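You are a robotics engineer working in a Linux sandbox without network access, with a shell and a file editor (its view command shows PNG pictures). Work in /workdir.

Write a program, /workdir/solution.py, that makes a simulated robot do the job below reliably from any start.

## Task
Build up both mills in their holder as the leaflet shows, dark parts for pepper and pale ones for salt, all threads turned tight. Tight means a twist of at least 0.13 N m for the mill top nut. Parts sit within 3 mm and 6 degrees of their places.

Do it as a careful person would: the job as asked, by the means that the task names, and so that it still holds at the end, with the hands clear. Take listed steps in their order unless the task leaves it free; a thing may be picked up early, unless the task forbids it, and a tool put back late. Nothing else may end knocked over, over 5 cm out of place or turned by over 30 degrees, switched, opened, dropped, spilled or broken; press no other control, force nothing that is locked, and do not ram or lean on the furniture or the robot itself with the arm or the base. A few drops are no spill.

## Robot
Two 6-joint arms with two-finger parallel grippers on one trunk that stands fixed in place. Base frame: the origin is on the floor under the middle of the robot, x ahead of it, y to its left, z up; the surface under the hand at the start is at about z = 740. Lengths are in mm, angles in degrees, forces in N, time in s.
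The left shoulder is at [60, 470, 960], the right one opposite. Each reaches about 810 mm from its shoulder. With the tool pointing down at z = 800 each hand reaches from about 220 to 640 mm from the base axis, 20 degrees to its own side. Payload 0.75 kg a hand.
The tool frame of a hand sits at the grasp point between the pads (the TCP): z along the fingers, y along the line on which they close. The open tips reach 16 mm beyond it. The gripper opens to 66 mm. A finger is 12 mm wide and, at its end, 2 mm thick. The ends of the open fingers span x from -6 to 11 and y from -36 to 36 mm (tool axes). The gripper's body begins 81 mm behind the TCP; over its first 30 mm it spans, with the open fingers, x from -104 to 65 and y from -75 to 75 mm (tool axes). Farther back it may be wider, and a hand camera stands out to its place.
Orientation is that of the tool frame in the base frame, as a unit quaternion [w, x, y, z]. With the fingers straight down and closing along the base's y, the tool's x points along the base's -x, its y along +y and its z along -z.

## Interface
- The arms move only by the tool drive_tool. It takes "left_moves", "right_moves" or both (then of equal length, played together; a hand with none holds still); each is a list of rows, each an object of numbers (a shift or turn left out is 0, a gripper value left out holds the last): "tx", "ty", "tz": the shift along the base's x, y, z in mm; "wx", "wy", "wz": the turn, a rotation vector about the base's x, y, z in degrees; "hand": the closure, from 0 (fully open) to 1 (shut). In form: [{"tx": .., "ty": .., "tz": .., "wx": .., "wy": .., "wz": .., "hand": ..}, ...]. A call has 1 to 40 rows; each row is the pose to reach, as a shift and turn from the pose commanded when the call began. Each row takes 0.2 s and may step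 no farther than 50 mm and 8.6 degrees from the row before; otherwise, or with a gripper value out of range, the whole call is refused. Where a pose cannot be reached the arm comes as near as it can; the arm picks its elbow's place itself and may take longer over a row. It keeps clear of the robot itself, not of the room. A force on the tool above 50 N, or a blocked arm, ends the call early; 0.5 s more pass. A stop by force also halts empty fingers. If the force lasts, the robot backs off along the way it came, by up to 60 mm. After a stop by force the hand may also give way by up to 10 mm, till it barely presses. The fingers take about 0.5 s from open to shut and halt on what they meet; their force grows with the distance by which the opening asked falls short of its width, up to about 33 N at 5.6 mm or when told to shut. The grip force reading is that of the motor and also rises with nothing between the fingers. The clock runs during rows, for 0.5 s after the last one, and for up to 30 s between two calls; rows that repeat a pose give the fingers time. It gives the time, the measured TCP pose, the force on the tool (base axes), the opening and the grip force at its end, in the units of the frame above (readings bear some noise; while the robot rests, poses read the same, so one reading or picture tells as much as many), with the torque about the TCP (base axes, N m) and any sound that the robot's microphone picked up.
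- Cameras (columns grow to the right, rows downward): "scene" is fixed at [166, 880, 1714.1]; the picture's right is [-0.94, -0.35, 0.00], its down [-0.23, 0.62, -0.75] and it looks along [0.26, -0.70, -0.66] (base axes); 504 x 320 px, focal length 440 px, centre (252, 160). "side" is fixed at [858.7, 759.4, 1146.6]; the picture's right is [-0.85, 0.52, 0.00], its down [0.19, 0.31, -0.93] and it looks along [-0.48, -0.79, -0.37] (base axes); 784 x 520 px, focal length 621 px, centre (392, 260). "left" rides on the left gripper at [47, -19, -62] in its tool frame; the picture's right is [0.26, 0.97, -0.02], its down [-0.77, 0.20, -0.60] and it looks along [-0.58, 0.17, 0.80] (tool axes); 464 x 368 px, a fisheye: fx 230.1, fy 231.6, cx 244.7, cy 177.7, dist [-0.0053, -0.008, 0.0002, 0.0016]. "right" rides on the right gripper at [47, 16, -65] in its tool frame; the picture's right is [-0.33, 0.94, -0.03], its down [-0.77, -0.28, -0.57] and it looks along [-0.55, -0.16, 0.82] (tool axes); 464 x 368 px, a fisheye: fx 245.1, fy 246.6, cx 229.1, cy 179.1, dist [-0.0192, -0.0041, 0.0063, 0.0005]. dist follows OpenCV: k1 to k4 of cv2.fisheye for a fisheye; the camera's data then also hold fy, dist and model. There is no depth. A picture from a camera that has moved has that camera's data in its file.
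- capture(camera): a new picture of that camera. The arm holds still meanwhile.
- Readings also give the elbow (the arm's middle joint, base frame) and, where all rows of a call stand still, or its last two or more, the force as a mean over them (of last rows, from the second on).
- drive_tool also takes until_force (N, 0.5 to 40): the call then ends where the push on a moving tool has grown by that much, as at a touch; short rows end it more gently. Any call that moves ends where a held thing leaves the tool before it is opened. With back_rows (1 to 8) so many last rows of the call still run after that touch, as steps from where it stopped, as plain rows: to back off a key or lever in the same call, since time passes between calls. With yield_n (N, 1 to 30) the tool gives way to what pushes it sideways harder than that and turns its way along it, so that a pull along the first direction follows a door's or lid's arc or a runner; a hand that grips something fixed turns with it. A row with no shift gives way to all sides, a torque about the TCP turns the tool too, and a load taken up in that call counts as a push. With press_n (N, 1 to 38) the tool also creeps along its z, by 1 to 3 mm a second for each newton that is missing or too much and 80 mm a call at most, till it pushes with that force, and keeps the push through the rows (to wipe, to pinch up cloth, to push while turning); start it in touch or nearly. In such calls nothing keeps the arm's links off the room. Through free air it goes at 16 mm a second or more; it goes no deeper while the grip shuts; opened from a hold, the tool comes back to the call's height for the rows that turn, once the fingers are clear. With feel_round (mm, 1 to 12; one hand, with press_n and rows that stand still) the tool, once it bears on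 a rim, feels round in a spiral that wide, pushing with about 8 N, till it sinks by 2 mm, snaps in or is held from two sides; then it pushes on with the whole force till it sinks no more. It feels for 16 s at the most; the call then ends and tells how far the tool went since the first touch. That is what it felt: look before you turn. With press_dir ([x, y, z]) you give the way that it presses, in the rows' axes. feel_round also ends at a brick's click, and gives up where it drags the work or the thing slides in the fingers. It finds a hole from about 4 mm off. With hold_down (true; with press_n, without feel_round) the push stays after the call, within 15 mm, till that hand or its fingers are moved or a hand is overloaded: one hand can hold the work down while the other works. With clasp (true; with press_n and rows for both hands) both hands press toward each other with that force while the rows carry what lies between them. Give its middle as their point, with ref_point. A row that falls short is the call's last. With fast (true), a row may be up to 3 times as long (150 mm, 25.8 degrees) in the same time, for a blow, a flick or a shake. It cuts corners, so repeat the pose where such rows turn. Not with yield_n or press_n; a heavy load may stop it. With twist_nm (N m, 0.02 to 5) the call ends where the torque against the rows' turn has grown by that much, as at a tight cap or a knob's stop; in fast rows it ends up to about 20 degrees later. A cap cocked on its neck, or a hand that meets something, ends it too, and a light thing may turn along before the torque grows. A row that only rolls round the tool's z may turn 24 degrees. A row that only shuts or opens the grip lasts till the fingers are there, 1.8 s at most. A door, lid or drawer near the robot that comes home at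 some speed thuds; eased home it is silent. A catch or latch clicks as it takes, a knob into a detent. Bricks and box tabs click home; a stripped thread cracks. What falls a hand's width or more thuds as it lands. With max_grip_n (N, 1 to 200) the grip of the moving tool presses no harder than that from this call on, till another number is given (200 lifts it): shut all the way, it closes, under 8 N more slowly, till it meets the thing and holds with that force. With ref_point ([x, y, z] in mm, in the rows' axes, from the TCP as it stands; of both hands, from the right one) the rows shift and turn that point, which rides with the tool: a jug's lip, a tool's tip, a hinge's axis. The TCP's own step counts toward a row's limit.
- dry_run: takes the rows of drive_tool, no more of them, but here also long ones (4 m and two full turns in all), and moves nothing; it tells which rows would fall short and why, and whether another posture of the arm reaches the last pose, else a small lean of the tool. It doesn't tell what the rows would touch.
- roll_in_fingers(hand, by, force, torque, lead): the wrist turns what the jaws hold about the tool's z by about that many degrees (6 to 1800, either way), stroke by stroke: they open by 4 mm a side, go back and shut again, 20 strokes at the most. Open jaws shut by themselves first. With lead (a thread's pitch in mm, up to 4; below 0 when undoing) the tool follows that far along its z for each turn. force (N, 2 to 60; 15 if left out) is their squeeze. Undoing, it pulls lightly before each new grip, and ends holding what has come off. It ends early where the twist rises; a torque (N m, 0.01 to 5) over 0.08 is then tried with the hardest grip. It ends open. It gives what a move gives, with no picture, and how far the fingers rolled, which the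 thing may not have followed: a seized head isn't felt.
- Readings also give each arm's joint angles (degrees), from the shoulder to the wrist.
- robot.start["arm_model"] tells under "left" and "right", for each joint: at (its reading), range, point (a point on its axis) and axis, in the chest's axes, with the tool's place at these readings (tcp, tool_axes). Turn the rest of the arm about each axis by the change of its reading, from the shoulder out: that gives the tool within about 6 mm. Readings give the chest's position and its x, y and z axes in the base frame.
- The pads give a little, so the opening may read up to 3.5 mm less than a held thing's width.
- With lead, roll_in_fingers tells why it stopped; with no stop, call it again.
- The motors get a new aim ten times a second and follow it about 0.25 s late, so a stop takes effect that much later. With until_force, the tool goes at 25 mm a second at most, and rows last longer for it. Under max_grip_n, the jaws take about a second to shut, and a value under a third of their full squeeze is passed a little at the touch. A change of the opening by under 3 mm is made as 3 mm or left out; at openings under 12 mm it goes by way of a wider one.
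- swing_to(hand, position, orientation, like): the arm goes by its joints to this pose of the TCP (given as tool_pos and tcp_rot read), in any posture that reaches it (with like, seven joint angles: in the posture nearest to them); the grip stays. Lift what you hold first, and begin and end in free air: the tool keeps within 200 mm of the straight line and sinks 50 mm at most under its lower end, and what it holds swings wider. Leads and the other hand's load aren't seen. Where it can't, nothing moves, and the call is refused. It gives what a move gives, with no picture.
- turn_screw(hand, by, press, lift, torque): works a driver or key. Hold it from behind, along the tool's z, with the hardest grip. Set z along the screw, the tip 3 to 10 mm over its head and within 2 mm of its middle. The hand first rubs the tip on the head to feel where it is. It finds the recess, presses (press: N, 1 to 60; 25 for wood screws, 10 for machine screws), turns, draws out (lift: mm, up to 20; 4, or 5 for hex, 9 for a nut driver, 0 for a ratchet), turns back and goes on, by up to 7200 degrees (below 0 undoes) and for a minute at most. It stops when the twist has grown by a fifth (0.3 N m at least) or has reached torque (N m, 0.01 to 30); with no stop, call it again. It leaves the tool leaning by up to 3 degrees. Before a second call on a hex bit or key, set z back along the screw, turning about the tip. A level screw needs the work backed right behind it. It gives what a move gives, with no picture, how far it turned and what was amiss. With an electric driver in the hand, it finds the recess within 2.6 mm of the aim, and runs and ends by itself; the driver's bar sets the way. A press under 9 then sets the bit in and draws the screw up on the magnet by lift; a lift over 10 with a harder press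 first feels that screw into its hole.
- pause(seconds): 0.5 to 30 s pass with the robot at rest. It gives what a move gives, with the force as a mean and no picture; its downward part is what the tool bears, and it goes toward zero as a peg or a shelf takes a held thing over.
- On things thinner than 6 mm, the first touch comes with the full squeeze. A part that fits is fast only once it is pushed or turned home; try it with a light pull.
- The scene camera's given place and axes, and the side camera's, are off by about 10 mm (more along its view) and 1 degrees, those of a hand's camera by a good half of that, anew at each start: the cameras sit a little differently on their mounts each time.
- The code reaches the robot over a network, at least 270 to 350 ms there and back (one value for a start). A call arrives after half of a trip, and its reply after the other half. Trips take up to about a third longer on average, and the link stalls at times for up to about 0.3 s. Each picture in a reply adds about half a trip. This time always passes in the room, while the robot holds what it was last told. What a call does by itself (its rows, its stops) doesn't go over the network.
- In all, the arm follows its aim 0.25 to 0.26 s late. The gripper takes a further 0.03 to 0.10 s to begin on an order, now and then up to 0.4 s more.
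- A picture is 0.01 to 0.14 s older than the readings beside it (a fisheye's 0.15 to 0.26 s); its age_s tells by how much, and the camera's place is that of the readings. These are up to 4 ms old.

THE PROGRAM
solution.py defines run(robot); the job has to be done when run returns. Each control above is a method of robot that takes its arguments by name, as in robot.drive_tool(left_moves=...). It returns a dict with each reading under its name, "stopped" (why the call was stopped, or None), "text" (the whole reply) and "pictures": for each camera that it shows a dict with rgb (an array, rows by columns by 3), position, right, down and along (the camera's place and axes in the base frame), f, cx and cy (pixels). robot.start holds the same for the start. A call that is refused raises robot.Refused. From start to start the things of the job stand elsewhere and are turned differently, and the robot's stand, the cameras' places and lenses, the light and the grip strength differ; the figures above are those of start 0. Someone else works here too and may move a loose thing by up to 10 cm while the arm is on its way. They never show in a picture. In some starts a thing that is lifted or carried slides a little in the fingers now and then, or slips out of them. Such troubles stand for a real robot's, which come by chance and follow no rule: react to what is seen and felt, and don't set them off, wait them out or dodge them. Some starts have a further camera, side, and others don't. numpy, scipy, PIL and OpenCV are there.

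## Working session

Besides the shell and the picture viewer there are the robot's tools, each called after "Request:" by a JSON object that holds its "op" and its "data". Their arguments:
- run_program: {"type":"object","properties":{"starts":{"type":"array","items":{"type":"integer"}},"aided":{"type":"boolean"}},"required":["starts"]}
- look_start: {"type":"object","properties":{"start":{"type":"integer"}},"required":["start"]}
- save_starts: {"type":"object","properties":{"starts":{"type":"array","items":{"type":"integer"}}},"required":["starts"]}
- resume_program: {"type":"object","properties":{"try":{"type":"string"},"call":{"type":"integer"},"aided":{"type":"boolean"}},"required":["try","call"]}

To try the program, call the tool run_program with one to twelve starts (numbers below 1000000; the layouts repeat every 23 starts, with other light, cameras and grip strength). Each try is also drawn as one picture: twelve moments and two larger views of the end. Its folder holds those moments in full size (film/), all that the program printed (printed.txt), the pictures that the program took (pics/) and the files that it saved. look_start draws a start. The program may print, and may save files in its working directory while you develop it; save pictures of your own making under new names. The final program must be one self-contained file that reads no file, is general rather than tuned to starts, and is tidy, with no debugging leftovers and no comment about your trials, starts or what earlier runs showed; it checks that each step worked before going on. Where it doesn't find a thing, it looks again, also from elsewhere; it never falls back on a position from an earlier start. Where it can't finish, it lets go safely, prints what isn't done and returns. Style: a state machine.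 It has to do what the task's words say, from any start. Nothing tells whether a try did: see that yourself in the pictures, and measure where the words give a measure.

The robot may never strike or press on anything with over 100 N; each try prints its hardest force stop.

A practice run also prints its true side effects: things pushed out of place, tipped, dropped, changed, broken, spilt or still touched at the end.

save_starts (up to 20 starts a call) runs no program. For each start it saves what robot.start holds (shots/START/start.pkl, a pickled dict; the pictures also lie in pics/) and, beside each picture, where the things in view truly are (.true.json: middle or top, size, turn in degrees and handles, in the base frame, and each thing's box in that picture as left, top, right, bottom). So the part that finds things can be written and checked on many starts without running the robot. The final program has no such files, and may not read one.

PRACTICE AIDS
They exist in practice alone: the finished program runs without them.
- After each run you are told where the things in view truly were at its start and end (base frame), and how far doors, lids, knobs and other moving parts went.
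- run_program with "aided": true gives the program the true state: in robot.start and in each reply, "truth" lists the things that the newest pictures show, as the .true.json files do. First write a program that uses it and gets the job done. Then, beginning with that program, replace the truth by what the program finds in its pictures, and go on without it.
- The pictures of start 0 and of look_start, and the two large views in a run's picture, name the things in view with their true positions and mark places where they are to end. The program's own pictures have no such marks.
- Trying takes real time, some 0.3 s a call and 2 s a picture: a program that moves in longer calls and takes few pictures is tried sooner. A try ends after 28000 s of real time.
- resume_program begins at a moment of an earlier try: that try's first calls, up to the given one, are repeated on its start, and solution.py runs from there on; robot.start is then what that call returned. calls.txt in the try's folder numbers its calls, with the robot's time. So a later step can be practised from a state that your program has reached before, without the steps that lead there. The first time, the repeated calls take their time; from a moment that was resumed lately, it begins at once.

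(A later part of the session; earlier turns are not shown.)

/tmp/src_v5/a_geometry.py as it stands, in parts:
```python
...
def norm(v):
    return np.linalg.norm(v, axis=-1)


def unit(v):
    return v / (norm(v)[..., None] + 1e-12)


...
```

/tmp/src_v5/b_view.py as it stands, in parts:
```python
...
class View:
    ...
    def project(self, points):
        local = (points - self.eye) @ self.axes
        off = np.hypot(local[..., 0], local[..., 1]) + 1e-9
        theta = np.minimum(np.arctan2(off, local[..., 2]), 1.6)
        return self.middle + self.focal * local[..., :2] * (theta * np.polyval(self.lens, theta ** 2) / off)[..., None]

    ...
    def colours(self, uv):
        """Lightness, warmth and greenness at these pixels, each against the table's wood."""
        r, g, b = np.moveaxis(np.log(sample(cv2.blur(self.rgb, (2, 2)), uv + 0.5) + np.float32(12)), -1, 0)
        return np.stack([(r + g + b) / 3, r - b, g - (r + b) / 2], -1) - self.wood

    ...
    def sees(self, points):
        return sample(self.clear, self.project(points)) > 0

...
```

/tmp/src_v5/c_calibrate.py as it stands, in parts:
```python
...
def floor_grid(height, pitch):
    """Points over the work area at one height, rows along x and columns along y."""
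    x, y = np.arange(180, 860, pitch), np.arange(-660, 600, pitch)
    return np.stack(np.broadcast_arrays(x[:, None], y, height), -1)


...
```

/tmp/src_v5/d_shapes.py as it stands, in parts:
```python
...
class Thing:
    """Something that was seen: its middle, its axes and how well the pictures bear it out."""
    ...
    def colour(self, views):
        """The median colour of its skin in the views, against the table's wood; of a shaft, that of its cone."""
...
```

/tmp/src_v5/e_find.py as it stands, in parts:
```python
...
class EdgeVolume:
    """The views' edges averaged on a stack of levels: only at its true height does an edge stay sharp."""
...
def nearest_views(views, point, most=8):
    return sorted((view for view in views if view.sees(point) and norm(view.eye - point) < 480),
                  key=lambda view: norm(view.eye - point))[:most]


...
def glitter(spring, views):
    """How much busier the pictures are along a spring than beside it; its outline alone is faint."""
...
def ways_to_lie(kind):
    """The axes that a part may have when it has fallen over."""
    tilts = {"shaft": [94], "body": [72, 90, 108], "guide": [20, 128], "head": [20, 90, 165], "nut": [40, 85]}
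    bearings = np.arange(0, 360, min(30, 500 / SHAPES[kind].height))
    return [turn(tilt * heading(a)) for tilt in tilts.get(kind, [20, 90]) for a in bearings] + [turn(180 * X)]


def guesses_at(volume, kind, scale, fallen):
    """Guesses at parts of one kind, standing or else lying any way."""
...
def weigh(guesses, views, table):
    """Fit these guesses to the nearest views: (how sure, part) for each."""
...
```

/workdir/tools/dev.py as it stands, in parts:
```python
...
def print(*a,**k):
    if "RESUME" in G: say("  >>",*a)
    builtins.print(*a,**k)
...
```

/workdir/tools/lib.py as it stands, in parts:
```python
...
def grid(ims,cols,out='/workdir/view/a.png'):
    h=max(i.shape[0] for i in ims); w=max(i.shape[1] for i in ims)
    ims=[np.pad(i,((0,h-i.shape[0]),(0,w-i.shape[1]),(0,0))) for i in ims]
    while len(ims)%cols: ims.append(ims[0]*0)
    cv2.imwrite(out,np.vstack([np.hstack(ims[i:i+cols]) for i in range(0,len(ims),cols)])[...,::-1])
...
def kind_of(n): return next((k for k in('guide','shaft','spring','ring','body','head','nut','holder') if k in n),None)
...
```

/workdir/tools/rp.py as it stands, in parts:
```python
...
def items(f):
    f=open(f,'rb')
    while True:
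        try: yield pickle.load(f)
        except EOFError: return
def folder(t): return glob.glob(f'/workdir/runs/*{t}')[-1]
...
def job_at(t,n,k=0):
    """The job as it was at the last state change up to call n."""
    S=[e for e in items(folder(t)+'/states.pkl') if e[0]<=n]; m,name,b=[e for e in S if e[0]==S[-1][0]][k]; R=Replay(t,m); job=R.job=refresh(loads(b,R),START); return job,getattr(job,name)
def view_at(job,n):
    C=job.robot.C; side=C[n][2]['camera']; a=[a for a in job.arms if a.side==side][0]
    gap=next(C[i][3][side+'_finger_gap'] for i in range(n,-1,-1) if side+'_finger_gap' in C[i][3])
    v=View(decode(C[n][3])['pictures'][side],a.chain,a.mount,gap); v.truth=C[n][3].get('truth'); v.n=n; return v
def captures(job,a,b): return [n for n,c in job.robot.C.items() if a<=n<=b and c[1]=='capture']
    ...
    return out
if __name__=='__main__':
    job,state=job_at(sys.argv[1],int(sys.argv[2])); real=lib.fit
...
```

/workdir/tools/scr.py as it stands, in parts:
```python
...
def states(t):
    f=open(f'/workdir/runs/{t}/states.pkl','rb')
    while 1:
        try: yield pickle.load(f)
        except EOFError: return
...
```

View /workdir/view/a.png

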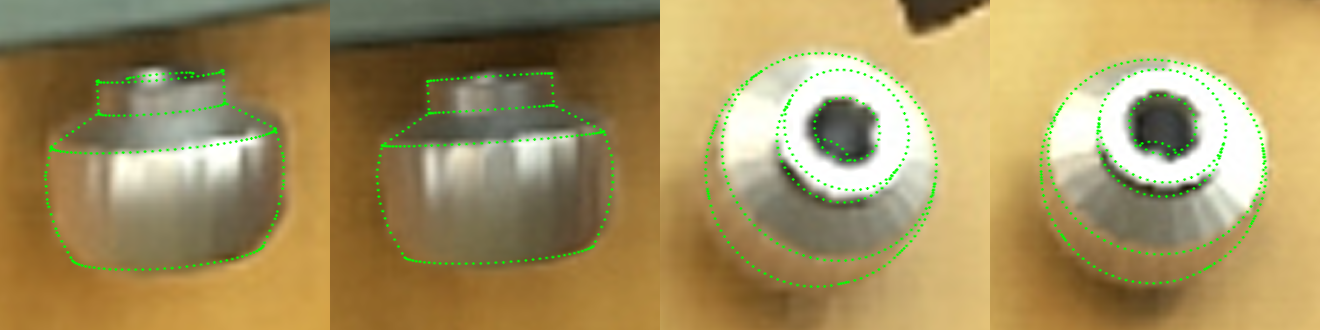

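```bash
cd /workdir; cat >> tools/rp.py <<'E'
def survey_at(t,n):
    """job before the survey that ends at call n (calibrated), its views, the true things."""
    job,_=job_at(t,n); S=[e[0] for e in items(folder(t)+'/states.pkl') if e[0]<n and e[1]=='survey']; V=[view_at(job,i) for i in captures(job,S[-1]+1,n)]; T=[]
    for v in V:
        T+=[u for u in v.truth or [] if kind_of(u['name']) and not any(norm(np.subtract(u['centre'],o['centre']))<3 and o['name']==u['name'] for o in T)]
    return job,V,T
E
python3 - <<'E'
s=open('/workdir/tools/rp.py').read(); i=s.index("if __name__"); j=s.index("def survey_at"); open('/workdir/tools/rp.py','w').write(s[:i]+s[j:]+s[i:j])
E
tools/py <<'E'
ims=[]
for t,n,kind,c in(('038_start18',1044,'nut',[649,-370,741]),('038_start10',768,'spring',[269,-48,746])):
    job,V,T=survey_at(t,n); k=job.holder.scale; vol=EdgeVolume(V,job.table)
    G=guesses_at(vol,kind,k,False)+guesses_at(vol,kind,k,True)
    print(t,[(i,g.middle.round(),round(g.tilt)) for i,g in enumerate(G) if norm(g.middle-c)<15])
    for s,th in sorted(weigh([Thing(kind,c,a,k) for a in [np.eye(3)]+ways_to_lie(kind)],V,job.table),key=lambda e:-e[0])[:3]:
        N=nearest_views(V,th.middle); print('  %.2f'%s,th.middle,round(th.tilt),round(th.margin,2),th.colour(N),len(N),round(glitter(th,N),2))
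    P=floor_grid(job.table+8,2); W=np.array([v.sees(P)*np.clip(-unit(P-v.eye)[...,2]-.75,0,1)**2 for v in V]); C=np.array([v.colours(v.project(P)) for v in V])
    M=(C*W[...,None]).sum(0)/(W.sum(0)[...,None]+1e-9); ims.append(np.uint8(np.clip(128+M*[110,200,400],0,255))[::-1,::-1])
grid(ims,2)
E
```

```text
038_start18 [(2, array([ 645., -374.,  740.]), 0), (27, array([ 645., -369.,  743.]), 40), (52, array([ 645., -369.,  743.]), 140)]
  0.62 [ 645.9 -373.1  740.6] 20 0.21 [-0.5 -0.3 -0.2] 8 0.15
  0.59 [ 645.4 -373.   740.6] 20 0.19 [-0.5 -0.3 -0.2] 8 0.12
  0.58 [ 645.8 -373.   740.5] 21 0.19 [-0.5 -0.3 -0.2] 8 0.15
038_start10 [(42, array([268., -48., 750.]), 90)]
  0.19 [268.7 -51.4 743. ] 87 0.11 [-0.3 -0.  -0.1] 8 0.27
  0.18 [269.  -51.3 743.2] 88 0.1 [-0.3 -0.1 -0.1] 8 0.27
  0.16 [268.4 -51.3 742.8] 92 0.1 [-0.2 -0.1 -0.1] 8 0.27
```

View /workdir/view/a.png

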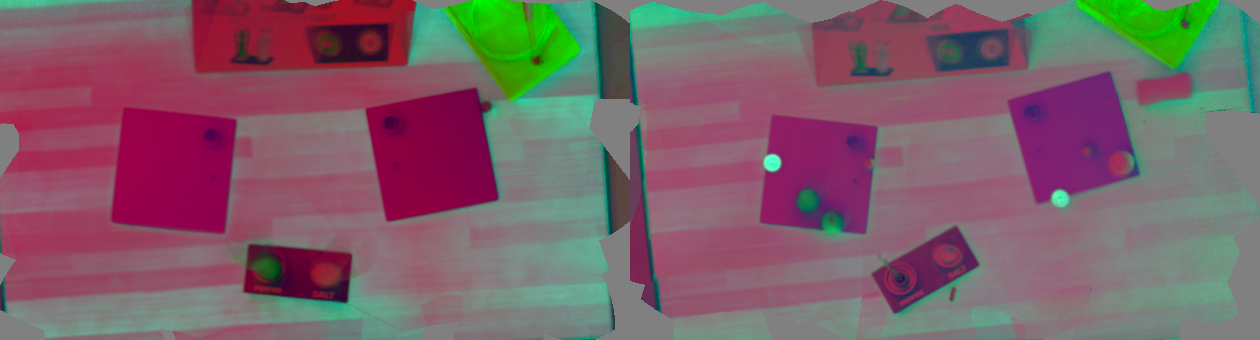

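```bash
cd /workdir; wc -l src/*.py; cat src/a_geometry.py src/b_view.py src/d_shapes.py src/e_find.py
```

```text
  134 src/a_geometry.py
  108 src/b_view.py
   75 src/c_calibrate.py
  247 src/d_shapes.py
  209 src/e_find.py
  176 src/f_arm.py
  218 src/g_plan.py
  595 src/h_job.py
    7 src/i_run.py
 1769 total
import collections
import copy
import itertools

import cv2
import numpy as np
from scipy.spatial.transform import Rotation

X, Y, Z = np.eye(3)
STEPS = ("shaft", "ring", "spring", "body", "guide", "head", "nut")
SHADED = ("shaft", "ring", "body", "head")
SQUAT = ("ring", "guide", "head")
MILLS = ("pepper", "salt")
TABLE = 740.0  # nominal height; the true one is measured


# ---------------------------------------------------------------- geometry

def norm(v):
    return np.linalg.norm(v, axis=-1)


def unit(v):
    return v / (norm(v)[..., None] + 1e-12)


def turn(vector):
    """Rotation matrix of a rotation vector in degrees."""
    return cv2.Rodrigues(np.radians(np.asarray(vector, float)))[0]


def turn_vector(matrix):
    return np.degrees(Rotation.from_matrix(matrix).as_rotvec())


def angle(a, b):
    return np.degrees(np.arccos(np.clip(unit(a) @ unit(b), -1, 1)))


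def turn_onto(a, b):
    """The smallest rotation that takes direction a to direction b."""
    axis = np.cross(a, b)
    return turn(angle(a, b) * (unit(axis) if norm(axis) > 1e-8 else X))


def wrap(degrees, period=360):
    return (degrees + period / 2) % period - period / 2


def bearing(v):
    return np.degrees(np.arctan2(v[..., 1], v[..., 0]))


def heading(degrees):
    a = np.radians(degrees)
    return np.stack([np.cos(a), np.sin(a), 0 * a], -1)


def attitude(azimuth, pitch, roll=0):
    """Tool axes: fingers down, then pitched toward the azimuth, then rolled."""
    return turn(azimuth * Z) @ turn((180 - pitch) * Y) @ turn(roll * Z)


def sample(image, uv):
    """Bilinear lookup of an array of pixel positions, however it is shaped."""
    flat = np.ascontiguousarray(uv, np.float32).reshape(-1, 2)
    rows = np.pad(flat, ((0, 256 - len(flat) % 256), (0, 0))).reshape(-1, 256, 2)
    out = cv2.remap(image, rows, None, cv2.INTER_LINEAR)
    return out.reshape((-1,) + image.shape[2:])[:len(flat)].reshape(uv.shape[:-1] + image.shape[2:])


# -------------------------------------------------------------- kinematics

class Chain:
    """One arm's six joints, with the errors of their readings and of the camera's mount."""
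    UPPER, FORE, HAND, BEND = 305.85, 300.0, 200.0, 11.225
    LOW = np.array([-170, -100, 20, -168, 14, -168])
    HIGH = np.array([170, 66, 172, 168, 120, 168])

    def __init__(self, side):
        self.side = side
        self.sign = 1 if side == "right" else -1
        self.shoulder = np.array([60, -470 * self.sign, 960.0])
        self.errors = np.zeros(15)

    def forward(self, q):
        """The tool's pose as the robot reads it."""
        base = turn(self.sign * q[0] * Z)
        fore = base @ turn((q[1] + q[2]) * Y)
        axes = fore @ turn(self.sign * q[3] * Z) @ turn(q[4] * Y) @ turn(self.sign * q[5] * Z)
        upper = base @ turn((q[1] + self.BEND) * Y)
        return self.shoulder + self.UPPER * upper[:, 2] + self.FORE * fore[:, 2] + self.HAND * axes[:, 2], axes

    def inverse(self, point, axes):
        """Joint angles for a pose as the robot reads it; out of reach, the elbow is straight."""
        wrist = point - self.HAND * axes[:, 2] - self.shoulder
        elbow = np.arccos(min(1, (wrist @ wrist - self.UPPER ** 2 - self.FORE ** 2) / (2 * self.UPPER * self.FORE)))
        lean = (np.arctan2(norm(wrist[:2]), wrist[2])
                - np.arctan2(self.FORE * np.sin(elbow), self.UPPER + self.FORE * np.cos(elbow)))
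        q1, q2 = np.degrees(lean) - self.BEND, np.degrees(elbow) + self.BEND
        m = (turn(bearing(wrist) * Z) @ turn((q1 + q2) * Y)).T @ axes
        return np.array([self.sign * bearing(wrist), q1, q2, self.sign * bearing(m[:, 2]),
                         angle(m[2], Z), self.sign * bearing(m[2] * [-1, 1, 1])])

    def pose(self, q):
        """Where the tool truly is at these readings."""
        point, axes = self.forward(q + self.errors[:6])
        return point + self.errors[6:9], axes

    def solve(self, point, axes):
        """The readings at which the tool truly has this pose."""
        return self.inverse(point - self.errors[6:9], axes) - self.errors[:6]

    def slack(self, q):
        """Degrees left to the nearest joint limit or singular posture."""
        return min((q - self.LOW).min(), (self.HIGH - q).min())

    def passes(self, q, wrist):
        """Whether the arm can pass through this posture, with its wrist bent by so many degrees at least."""
        return (q > [-172, -102, 12, -172, wrist, -172]).all() and (q < self.HIGH + 3).all()

    def within_reach(self, point, axes, reach=598):
        """Joint angles for a pose, drawn in toward the shoulder if the arm is too short for it."""
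        wrist = point - self.HAND * axes[:, 2] - self.shoulder
        spare = np.sqrt(max(reach ** 2 - wrist[2] ** 2, 1e4)) - norm(wrist[:2])
        return self.solve(point + min(spare, 0) * heading(bearing(wrist)), axes)

    def between(self, start, end, step, degrees):
        """Joint angles from start (left out) to end, with the tool's steps kept this small."""
        poses = [self.forward(q) for q in np.linspace(start, end, 7)]
        need = max(max(norm(a[0] - b[0]) / step, norm(turn_vector(a[1] @ b[1].T)) / degrees)
                   for a, b in zip(poses, poses[1:]))
        count = int(max(6 * need, abs(end - start).max() / 12)) + 1
        return list(np.linspace(start, end, count + 1)[1:])


# ---------------------------------------------------------------- pictures

# Corners of a finger in the tool frame: x, inner and outer y (from the pad), z.
FINGER = np.array([(-1, 0, 5, 15.5), (7, 0, 5, 15.5), (24, 8, 18, -42), (-21, 5, 24, -50),
                   (29, 8, 26, -48), (31, 6, 19, -58), (23, 3, 21, -80), (-14, 5, 20, -80)])


class View:
    """A fisheye picture, with its camera's pose."""

    def __init__(self, picture, chain, mount, gap):
        self.rgb = np.asarray(picture["rgb"], np.uint8)
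        self.focal = np.array([picture["f"], picture["fy"]])
        self.middle = np.array([picture["cx"], picture["cy"]]) - 0.5
        self.lens = np.r_[np.asarray(picture["dist"])[::-1], 1]
        self.chain, self.mount, self.gap = chain, mount, gap
        axes = camera_axes(picture) @ mount[1].T
        self.q = chain.inverse(picture["position"] - axes @ mount[0], axes)
        self.place()
        self.clear = self.clear_pixels()
        self.wood = np.zeros(3)
        self.wood = self.wood_colour()
        dx, dy = (cv2.Scharr(self.tones(), -1, i, 1 - i, scale=1 / 32) for i in (1, 0))
        self.tensor = np.stack([(dx * dx).mean(2), (dx * dy).mean(2), (dy * dy).mean(2)], -1)

    def tones(self):
        return cv2.GaussianBlur(np.sqrt(self.rgb + np.float32(20)) * 20, (0, 0), 0.6)

    def place(self):
        """Take up the arm's present calibration."""
        self.tool, self.tool_axes = self.chain.pose(self.q)
        self.eye = self.tool + self.tool_axes @ (self.mount[0] + self.chain.errors[12:])
        self.axes = self.tool_axes @ turn(self.chain.errors[9:12]) @ self.mount[1]

    def from_tool(self):
        """The same view, placed in the tool frame."""
        view = copy.copy(self)
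        view.eye, view.axes = (self.eye - self.tool) @ self.tool_axes, self.tool_axes.T @ self.axes
        return view

    def past(self, held):
        """The same view, without the pixels of a part (in the tool frame) that the hand holds."""
        view = copy.copy(self)
        outline = cv2.convexHull(self.from_tool().project(held.world(held.shape.skin * 1.1)).astype(np.int32))
        view.clear = cv2.fillPoly(self.clear.copy(), [outline], 0)
        return view

    def project(self, points):
        local = (points - self.eye) @ self.axes
        off = np.hypot(local[..., 0], local[..., 1]) + 1e-9
        theta = np.minimum(np.arctan2(off, local[..., 2]), 1.6)
        return self.middle + self.focal * local[..., :2] * (theta * np.polyval(self.lens, theta ** 2) / off)[..., None]

    def clear_pixels(self):
        """Mask of the pixels that the lens covers and the fingers don't."""
        mask = np.zeros(self.rgb.shape[:2], np.uint8)
        cv2.circle(mask, tuple(self.middle.round().astype(int)), int(self.focal[0] * 1.01), 1, -1)
        for side, piece in itertools.product((-1, 1), (FINGER[:4], FINGER[2:])):
            corners = np.array([(x, side * (self.gap / 2 + y), z) for x, *faces, z in piece for y in faces])
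            local = (self.tool + corners @ self.tool_axes.T - self.eye) @ self.axes
            toward = turn_onto(Z, unit(unit(local).mean(0)))
            flat = local @ toward
            hull = cv2.convexHull((flat[:, :2] / np.maximum(flat[:, 2:], 0.1)).astype(np.float32), returnPoints=False)
            ring = local[hull[:, 0]]
            outline = np.linspace(ring, np.roll(ring, -1, 0), 8, axis=1).reshape(-1, 3)
            cv2.fillPoly(mask, [self.project(self.eye + outline @ self.axes.T).round().astype(np.int32)], 0)
        return cv2.erode(mask, np.ones((7, 7)), borderValue=0)

    def colours(self, uv):
        """Lightness, warmth and greenness at these pixels, each against the table's wood."""
        r, g, b = np.moveaxis(np.log(sample(cv2.blur(self.rgb, (2, 2)), uv + 0.5) + np.float32(12)), -1, 0)
        return np.stack([(r + g + b) / 3, r - b, g - (r + b) / 2], -1) - self.wood

    def wood_colour(self):
        points = floor_grid(TABLE, 10)[2:52, 6:-8]
        points = points[self.sees(points)]
        if len(points) < 20:
            return np.array([5.2, 0.4, 0])
        seen = self.colours(self.project(points))
        seen = seen[seen[:, 0] >= np.percentile(seen[:, 0], 80) - 0.4]
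        return np.median(seen[seen[:, 1] >= np.percentile(seen[:, 1], 90) - 0.15], 0)

    def sees(self, points):
        return sample(self.clear, self.project(points)) > 0

    def edge_strength(self, uv, normal):
        """Contrast across the normal, less the contrast along the edge."""
        xx, xy, yy = np.moveaxis(sample(self.tensor, uv), -1, 0)
        nx, ny = normal[..., 0], normal[..., 1]
        across = np.maximum(xx * nx * nx + 2 * xy * nx * ny + yy * ny * ny, 0)
        return np.sqrt(across), np.sqrt(np.maximum(xx + yy - across, 0))


def camera_axes(picture):
    u, _, v = np.linalg.svd(np.array([picture["right"], picture["down"], picture["along"]], float).T)
    return u @ v


def read_pose(reply, side):
    w, x, y, z = reply[side + "_tcp_rot"]
    return np.array(reply[side + "_tool_pos"], float), Rotation.from_quat([x, y, z, w]).as_matrix()


def read_mount(reply, picture, side):
    point, axes = read_pose(reply, side)
    return (picture["position"] - point) @ axes, axes.T @ camera_axes(picture)


# ------------------------------------------------------------------ shapes

class Turned:
    """A solid of revolution, from its half section: (radius, height) up the outside, then down the bore."""

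    def __init__(self, *section):
        self.section = np.array(section, float)
        self.radius, self.height = self.section.max(0)
        self.section[:, 1] -= self.height / 2
        self.sides = np.roll(self.section, -1, 0) - self.section
        self.normals = unit(self.sides)[:, ::-1] * [1, -1]
        self.sharp = (self.normals * np.roll(self.normals, 1, 0)).sum(1) < 0.8
        solid = np.zeros((int(self.height * 8), int(self.radius * 8)), np.uint8)
        cv2.fillPoly(solid, [np.int32(np.array(section) * 8)], 1)
        self.solid = cv2.erode(solid, np.ones((4, 4)))
        i, share = spread_over(np.ceil(norm(self.sides) / 3).astype(int) * (self.normals[:, 0] > -0.1))
        at = self.section[i] + share[:, None] * self.sides[i]
        i, share = spread_over(np.ceil(at[:, 0] * 1.5).astype(int))
        self.skin = heading(360 * share) * at[i, :1] + Z * at[i, 1:]

    def depth(self, axis):
        """How far it reaches below its middle when its axis points this way."""
        return (self.section @ [norm(axis[:2]), -axis[2]]).max()

    def contour(self, eye, spacing):
        """Points and tangents of the outline and rims that show from the eye, all in the solid's frame."""
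        toward, far = bearing(eye), np.hypot(eye[0], eye[1]) + 1e-6
        (r, z), (nr, nz) = self.section.T, self.normals.T
        count = np.ceil(2 * np.pi * r / spacing).astype(int)
        i, share = spread_over(count)
        facing = [nr[k] * (far * np.cos(2 * np.pi * share) - r[i]) + nz[k] * (eye[2] - z[i]) > 0 for k in (i, i - 1)]
        shows = np.where(self.sharp[i], facing[0] | facing[1], facing[0] != facing[1])
        i, out = i[shows], heading(toward + 360 * share[shows])
        points, tangents = [out * r[i, None] + Z * z[i, None]], [out[:, [1, 0, 2]] * [-1, 1, 0]]
        graze = (r - nz * (eye[2] - z) / (nr + 1e-9)) / far
        i, share = spread_over(np.round(norm(self.sides) / spacing).astype(int) * ((abs(graze) < 1) & (nr > 0)))
        at = self.section[i] + share[:, None] * self.sides[i]
        for way in (-1, 1):
            out = heading(toward + way * np.degrees(np.arccos(graze[i])))
            points.append(out * at[:, :1] + Z * at[:, 1:])
            tangents.append(unit(out * self.sides[i, :1] + Z * self.sides[i, 1:]))
        points, tangents = np.concatenate(points), np.concatenate(tangents)
        shows = ~self.hides(points, eye)
        return points[shows], tangents[shows]

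    def hides(self, points, eye):
        way = unit(eye - points)
        reach = np.hypot(self.radius, self.height / 2)
        nearest = -(points * way).sum(1)
        along = np.linspace(np.maximum(nearest - reach, 1), np.maximum(nearest + reach, 1), 24, axis=1)
        ray = points[:, None] + way[:, None] * along[..., None]
        return sample(self.solid, 8 * np.stack([norm(ray[..., :2]), ray[..., 2] + self.height / 2], -1)).any(1)


def spread_over(counts):
    """For so many even samples on each item: the item's number and the share of the way along it."""
    item = np.repeat(np.arange(len(counts)), counts)
    return item, (np.arange(len(item)) - (np.cumsum(counts) - counts)[item] + 0.5) / counts[item]


def along_lines(starts, ends, spacing):
    """Points and tangents on straight edges."""
    i, share = spread_over(np.ceil(norm(ends - starts) / spacing).astype(int))
    return starts[i] + share[:, None] * (ends - starts)[i], unit(ends - starts)[i]


class Keyed(Turned):
    """A turned solid that is six-sided between two heights: a shaft's foot, or the socket for it."""

    def __init__(self, corner, low, high, *section):
        super().__init__(*section)
        self.corner, self.high = corner, high - self.height / 2
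        ring = corner * heading(np.arange(30, 360, 60)) + (low - self.height / 2) * Z
        self.lines = np.r_[ring, ring], np.r_[np.roll(ring, 1, 0), ring + (high - low) * Z]

    def contour(self, eye, spacing):
        points, tangents = super().contour(eye, spacing)
< truncated lines 333-448 >
...ints move."""
        points, tangents = self.shape.contour(self.local(view.eye), spacing * norm(view.eye - self.middle) / 240)
        points, tangents = self.world(points), tangents @ self.axes.T
        shows = view.sees(points) & (self.local(points)[:, 2] > self.buried - self.shape.height / 2)
        for other in others:
            shows &= ~other.shape.hides(other.local(points), other.local(view.eye))
        points, tangents = points[shows], tangents[shows]
        across = unit(np.cross(points - view.eye, tangents))
        uv, ahead, aside = view.project(np.stack([points, points + 0.1 * tangents, points + 0.1 * across]))
        normal = unit(ahead - uv)[:, ::-1] * [1, -1]
        return points, uv, normal, across * 10 * ((aside - uv) * normal).sum(1)[:, None]


def edge_peaks(view, uv, normal, reach):
    """Edges on either side of expected ones: their offsets in pixels and their weights from 0 to 1."""
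    steps = np.arange(-reach - 1, reach + 2)
    across, along = view.edge_strength(uv[:, None] + steps[:, None] * normal[:, None], normal[:, None])
    before, here, after = across[:, :-2], across[:, 1:-1], across[:, 2:]
    offset = steps[1:-1] + np.clip(0.5 * (after - before) / np.maximum(2 * here - before - after, 1e-3), -0.5, 0.5)
    strength = np.maximum(here - 1.5 * along[:, 1:-1], 0) ** 2 * (here > before) * (here >= after)
    return offset, strength / (strength + 9)


def fit(thing, views, shift=10.0, tilt=10.0, stretch=0.0, spin=0.0, blurs=(4, 2, 1, 0.6), others=(), pivot=None):
    """Move the thing till its edges lie on those in the views.

    shift (mm, along its own axes), tilt and spin (degrees) and stretch tell how far it may be off;
    pivot is the height on its axis that it tilts about.
    """
    spread = np.r_[np.ones(3) * shift, np.radians([tilt, tilt, spin]), stretch] + 1e-6
    total = np.zeros(7)
    pivot = thing.shape.height / 2 if pivot is None else pivot
    for blur in blurs:
        rows, peaks = [], []
        for view in views:
            points, uv, normal, gain = thing.edges(view, max(2, blur), others)
            arm = points - thing.at(pivot)
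            rows.append(np.c_[gain @ thing.axes, np.cross(arm, gain) @ thing.axes, (arm * gain).sum(1)])
            peaks.append(edge_peaks(view, uv, normal, max(5, int(2.5 * blur + 1))))
        slope, (offset, weight) = np.concatenate(rows), np.concatenate(peaks, 1)
        change = np.zeros(7)
        for _ in range(8):
            near = weight * np.exp(-0.5 * ((offset - (slope @ change)[:, None]) / blur) ** 2)
            share = near / (near.sum(1, keepdims=True) + 0.3) / blur ** 2 / 6
            information = slope.T * share.sum(1) @ slope + np.diag(spread ** -2.0)
            change = np.linalg.solve(information, slope.T @ (share * offset).sum(1) - total / spread ** 2)
        total += change
        place = thing.at(pivot) + thing.axes @ change[:3]
        thing.axes = thing.axes @ turn(np.degrees(change[3:6]))
        thing.middle = thing.middle + place - thing.at(pivot)
        thing.scale *= 1 + change[6]
    thing.margin = (near.sum() - weight.mean(1).sum() * 2.5 * blur) / (len(near) + 10)
    return thing


# ---------------------------------------------------------- finding things

class EdgeVolume:
    """The views' edges averaged on a stack of levels: only at its true height does an edge stay sharp."""
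    PITCH, RISE, LEVELS = 1.5, 3.0, 44

    def __init__(self, views, table):
        self.table, self.points = table, floor_grid(table, self.PITCH)
        rows, columns = self.points.shape[:2]
        maps = [self.flat_edges(view) for view in views]
        self.edges = np.zeros((self.LEVELS, 3, rows, columns), np.int8)
        for level in range(self.LEVELS):
            total = np.zeros((rows, columns, 4), np.int16)
            for view, layers in zip(views, maps):
                k = 1 - level * self.RISE / (view.eye[2] - table)
                x, y, _ = (view.eye - self.points[0, 0]) / self.PITCH - k * (len(layers) // 2)
                if k > 0.3:
                    total += cv2.warpAffine(layers, np.array([[k, 0, y], [0, k, x]]), (columns, rows))
            self.edges[level] = np.moveaxis(total[..., :3] / (total[..., 3:] + 1000) * 127, -1, 0).round()

    def flat_edges(self, view):
        """A view laid flat on the table, in thousandths: its edges' directions, its upright edges and its weight."""
        high = view.eye[2] - self.table
        size = (2 * int(1.4 * high / self.PITCH) + 1,) * 2
        rays = np.dstack([*np.indices(size) - size[0] // 2, np.full(size, -high / self.PITCH)])
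        uv = view.project(view.eye + rays)
        flat = sample(view.tones(), uv)
        slope = cv2.Scharr(flat, -1, 0, 1, scale=1 / 32) + 1j * cv2.Scharr(flat, -1, 1, 0, scale=1 / 32)
        edge = -(slope ** 2).mean(2) / ((abs(slope) ** 2).mean(2) + 25)
        upright = (edge * np.exp(-2j * np.radians(bearing(rays)))).real
        weight = sample(view.clear, uv) * np.clip(-5 * unit(rays)[..., 2] - 2.9, 0, 1)
        return np.int16(np.dstack([edge.real, edge.imag, upright, np.ones(size)]) * weight[..., None] * 1000)

    def peaks(self, score, most):
        peak = score == cv2.dilate(score, np.ones((13, 13)))
        return np.argwhere(peak)[np.argsort(-score[peak])[:most]]

    def rods(self, most):
        upright = cv2.GaussianBlur(np.sort(self.edges[12:, 2], 0)[:20].mean(0), (0, 0), 1.2)
        return [self.points[i, j] for i, j in self.peaks(upright, most)]

    def search(self, shape, scale, poses, most):
        """The likeliest (middle, axes) of a shape that may lie in any of these (height, axes)."""
        rows, columns = self.points.shape[:2]
        best, which = np.zeros((rows, columns), np.float32), np.zeros((rows, columns), int)
        for number, (height, axes) in enumerate(poses):
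            points, tangents = np.concatenate([shape.contour((300 * Z + 110 * heading(a)) @ axes, 4 + shape.radius / 2)
                                               for a in (0, 120, 240)], 1) @ axes.T
            cells = np.round((scale * points + height * Z) / [self.PITCH, self.PITCH, self.RISE]).astype(int)
            score = np.zeros_like(best)
            for (i, j, level), way in zip(cells, (tangents[:, 0] + 1j * tangents[:, 1]) ** 2 / len(cells)):
                cos, sin = self.edges[np.clip(level, 0, self.LEVELS - 1), :2,
                                      max(i, 0):rows + min(i, 0), max(j, 0):columns + min(j, 0)]
                score[max(-i, 0):rows - max(i, 0), max(-j, 0):columns - max(j, 0)] += cv2.addWeighted(
                    cos, way.real, sin, way.imag, 0, dtype=cv2.CV_32F)
            which[score > best] = number
            best = np.maximum(best, score)
        return [(self.points[i, j] + poses[which[i, j]][0] * Z, poses[which[i, j]][1]) for i, j in self.peaks(best, most)]


def nearest_views(views, point, most=8):
    return sorted((view for view in views if view.sees(point) and norm(view.eye - point) < 480),
                  key=lambda view: norm(view.eye - point))[:most]


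def find_holder(volume, views, before, parts):
    """The holder with these parts in it, from a pair of its cups or from where it was; it gives the size of all."""
    cups = [middle for middle, _ in volume.search(HolderShape.CUP, 1.01, [(21.5, np.eye(3))], 8)]
    guesses, found = [copy.copy(before)] if before else [], []
    for pepper, salt in itertools.permutations(cups, 2):
        scale, axes = norm(salt - pepper) / 104.6, turn(bearing(salt - pepper) * Z)
        if 0.9 < scale < 1.12 and (not parts or axes[:, 0] @ before.axes[:, 0] > 0):
            guesses.append(Thing("holder", (pepper + salt) / 2 - axes @ [0, 5.5, 21.5], axes, before.scale if before else scale))
    for holder in guesses:
        near = nearest_views(views, holder.middle, 14)
        others = [part.moved(holder.world(before.local(part.middle)) - part.middle, np.eye(3)) for part in parts]
        if near:
            found.append(fit(holder, near, 3, 0, stretch=0 if before else 0.02, spin=2, others=others))
    return max((holder for holder in found if holder.margin > 0.13), key=lambda holder: holder.margin, default=None)


# The edge margin that a well seen part of each kind has.
TYPICAL = {"shaft": 0.28, "ring": 0.33, "spring": 0.22, "body": 0.24, "guide": 0.3, "head": 0.42, "nut": 0.33}


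def glitter(spring, views):
    """How much busier the pictures are along a spring than beside it; its outline alone is faint."""
    scores = []
    for view in views:
        aside = np.outer([-3, 0, 3, -13, -11, 11, 13], unit(np.cross(spring.axis, spring.middle - view.eye)))
        points = np.linspace(spring.at(3), spring.at(25), 12)[:, None] + aside
        uv = view.project(points)
        across, _ = view.edge_strength(uv, unit(uv[:, 2:3] - uv[:, :1])[..., ::-1] * [1, -1])
        busy = across ** 2 / (across ** 2 + 25) * view.sees(points)
        scores.append(busy[:, :3].mean() - busy[:, 3:].mean())
    return np.mean(scores)


def coils(spring, views):
    """How plainly the stripes of a spring's coils show in close views from the side, up to about 1."""
    heights, scores = np.linspace(-8, 12, 60)[:, None], []
    for view in views:
        front = 5.2 * heading(bearing(spring.local(view.eye)) + np.arange(-50, 51, 20))
        tones = np.diff(sample(view.tones().mean(2), view.project(spring.world(front[:, None] + heights * Z)))) * np.hanning(59)
        scores.append((abs(tones @ np.exp(2j * np.pi * heights[1:] / 3.1)) ** 2).sum() / (tones ** 2 + 0.3).sum() / 20)
    return np.mean(scores)


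def cone_margin(shaft, views):
    """How well a shaft's cone shows; any long straight edge would pass for the rod of one that lies."""
    return fit(Thing("cone", shaft.at(10.3), shaft.axes, shaft.scale), views, (1, 1, 3), 0, blurs=(3, 1.5, 0.8)).margin


def judge(thing, views, table):
    """How sure a fitted part is, about 1 at best; it also gets its shade."""
    light, warm, green = thing.colour(views)
    if thing.kind in SHADED:
        thing.shade = "salt" if light > {"ring": -0.06, "head": -0.38}.get(thing.kind, -0.3) else "pepper"
    sure = thing.margin / TYPICAL[thing.kind] * min(1, 0.4 + 0.15 * len(views))
    if warm + green < -0.15 if thing.kind == "guide" else warm + green > -0.04 and thing.kind not in ("body", "head"):
        sure *= 0.4
    if thing.kind == "spring":
        sure = min(sure, 1) * max(0, glitter(thing, views) - 0.1) / 0.3
    if thing.kind == "shaft":
        longer = thing.moved(45 * thing.axis, np.eye(3))
        longer.buried = 112
        sure -= 2 * max(0, fit(longer, views, 0, 0, blurs=(0.6,)).margin)
    if thing.kind == "shaft" and thing.tilt > 40:
        sure = min(sure, cone_margin(thing, views) / 0.3)
    afloat = max(0, abs(thing.floor - table - 4) - (12 if 40 < thing.tilt < 150 else 6.5))
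    return sure - 0.1 * afloat - 0.004 * max(0, thing.middle[0] - 720) - 0.1 * (thing.tilt > 40) - 0.15 * (thing.tilt > 150)


def ways_to_lie(kind):
    """The axes that a part may have when it has fallen over."""
    tilts = {"shaft": [94], "body": [72, 90, 108], "guide": [20, 128], "head": [20, 90, 165], "nut": [40, 85]}
    bearings = np.arange(0, 360, min(30, 500 / SHAPES[kind].height))
    return [turn(tilt * heading(a)) for tilt in tilts.get(kind, [20, 90]) for a in bearings] + [turn(180 * X)]


def guesses_at(volume, kind, scale, fallen):
    """Guesses at parts of one kind, standing or else lying any way."""
    shape, ways = SHAPES[kind], ways_to_lie(kind) if fallen else [np.eye(3)]
    if kind == "shaft" and not fallen:
        guesses = [(foot + (base + 75.5) * scale * Z, ways[0]) for foot in volume.rods(12) for base in (0, 7.7)]
    else:
        poses = [(scale * shape.depth(axes[:, 2]) + base, axes) for axes in ways for base in (0, 4, 8)]
        guesses = volume.search(shape, scale, poses, 25 if shape.radius < 12 else 12)
    if fallen:
        guesses += [(middle, axes @ turn(180 * X)) for middle, axes in guesses]
    return [Thing(kind, middle, axes, scale) for middle, axes in guesses if kind != "spring" or axes[2, 2] > axes[0, 2] - 0.1]


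def weigh(guesses, views, table):
    """Fit these guesses to the nearest views: (how sure, part) for each."""
    for guess in guesses:
        near = nearest_views(views, guess.middle)
        if len(near) > 1:
            tilt = 12 if guess.tilt > 10 or guess.kind in SQUAT else 3
            thing = fit(Thing(guess.kind, guess.middle, guess.axes, guess.scale), near, 4, tilt, blurs=(3, 2, 1.4, 1, 0.6))
            if thing.tilt < min(20, 140 / thing.shape.radius):
                thing = fit(Thing(thing.kind, thing.middle, np.eye(3), thing.scale), near, 2, 0, blurs=(1, 0.6))
            yield judge(thing, near, table), thing


def overlap(a, b):
    return min(a.distance(b.world(b.shape.skin)).min(), a.distance(b.middle), norm(a.middle - b.middle) - 19) < -4


def find_parts(volume, views, wanted, known, before, decoys):
    """The wanted parts (kind, shade) that are seen beside the known things; one counts less at a decoy (kind, place)."""
    pool, doubtful = list(weigh(before, views, volume.table)), wanted

    def rank(entry):
        sure, thing = entry
        doubts = sum(kind == thing.kind and norm(place - thing.middle) < 15 for kind, place in decoys)
        return 0.3 * doubts - sure * (0.6 if thing.kind == "nut" else 1)  # a nut's outline also fits into larger parts

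    for fallen in (False, True):
        for kind in {kind for kind, _ in doubtful}:
            pool += weigh(guesses_at(volume, kind, known[0].scale, fallen), views, volume.table)
        found, missing, doubtful = [], list(wanted), list(wanted)
        for sure, thing in sorted(pool, key=rank):
            name = thing.kind, thing.shade
            if sure > 0.3 and name in missing and not any(overlap(other, thing) for other in known + found):
                thing.sure = sure
                found.append(thing)
                missing.remove(name)
                if sure > 0.6:
                    doubtful.remove(name)
    return found


def find_cover(views, table):
    """Points of the table that grey boards cover, and points in the space over the red stand, which has posts."""
    points = floor_grid(table + 4, 8)
    red = np.ma.array([view.colours(view.project(points)) @ [0, 0.5, -1] for view in views],
                      mask=[~view.sees(points) | (norm(points - view.eye) > 480) for view in views])
    red = np.ma.median(red, 0).filled(0)
    board, wood = np.percentile(red[:65, 20:-15], [5, 60])
    boards = points[cv2.morphologyEx(np.uint8(red < 0.6 * board + 0.4 * wood), cv2.MORPH_OPEN, np.ones((3, 3))) > 0]
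    stand = points[::2, ::2][cv2.erode(np.uint8(red > wood + 0.25), np.ones((5, 5)))[::2, ::2] > 0]
    return boards, np.concatenate([stand + height * Z for height in range(20, 240, 40)])


def best_fit(guesses, views, *spread, **options):
    return max((fit(copy.copy(guess), views, *spread, **options) for guess in guesses), key=lambda thing: thing.margin)
```

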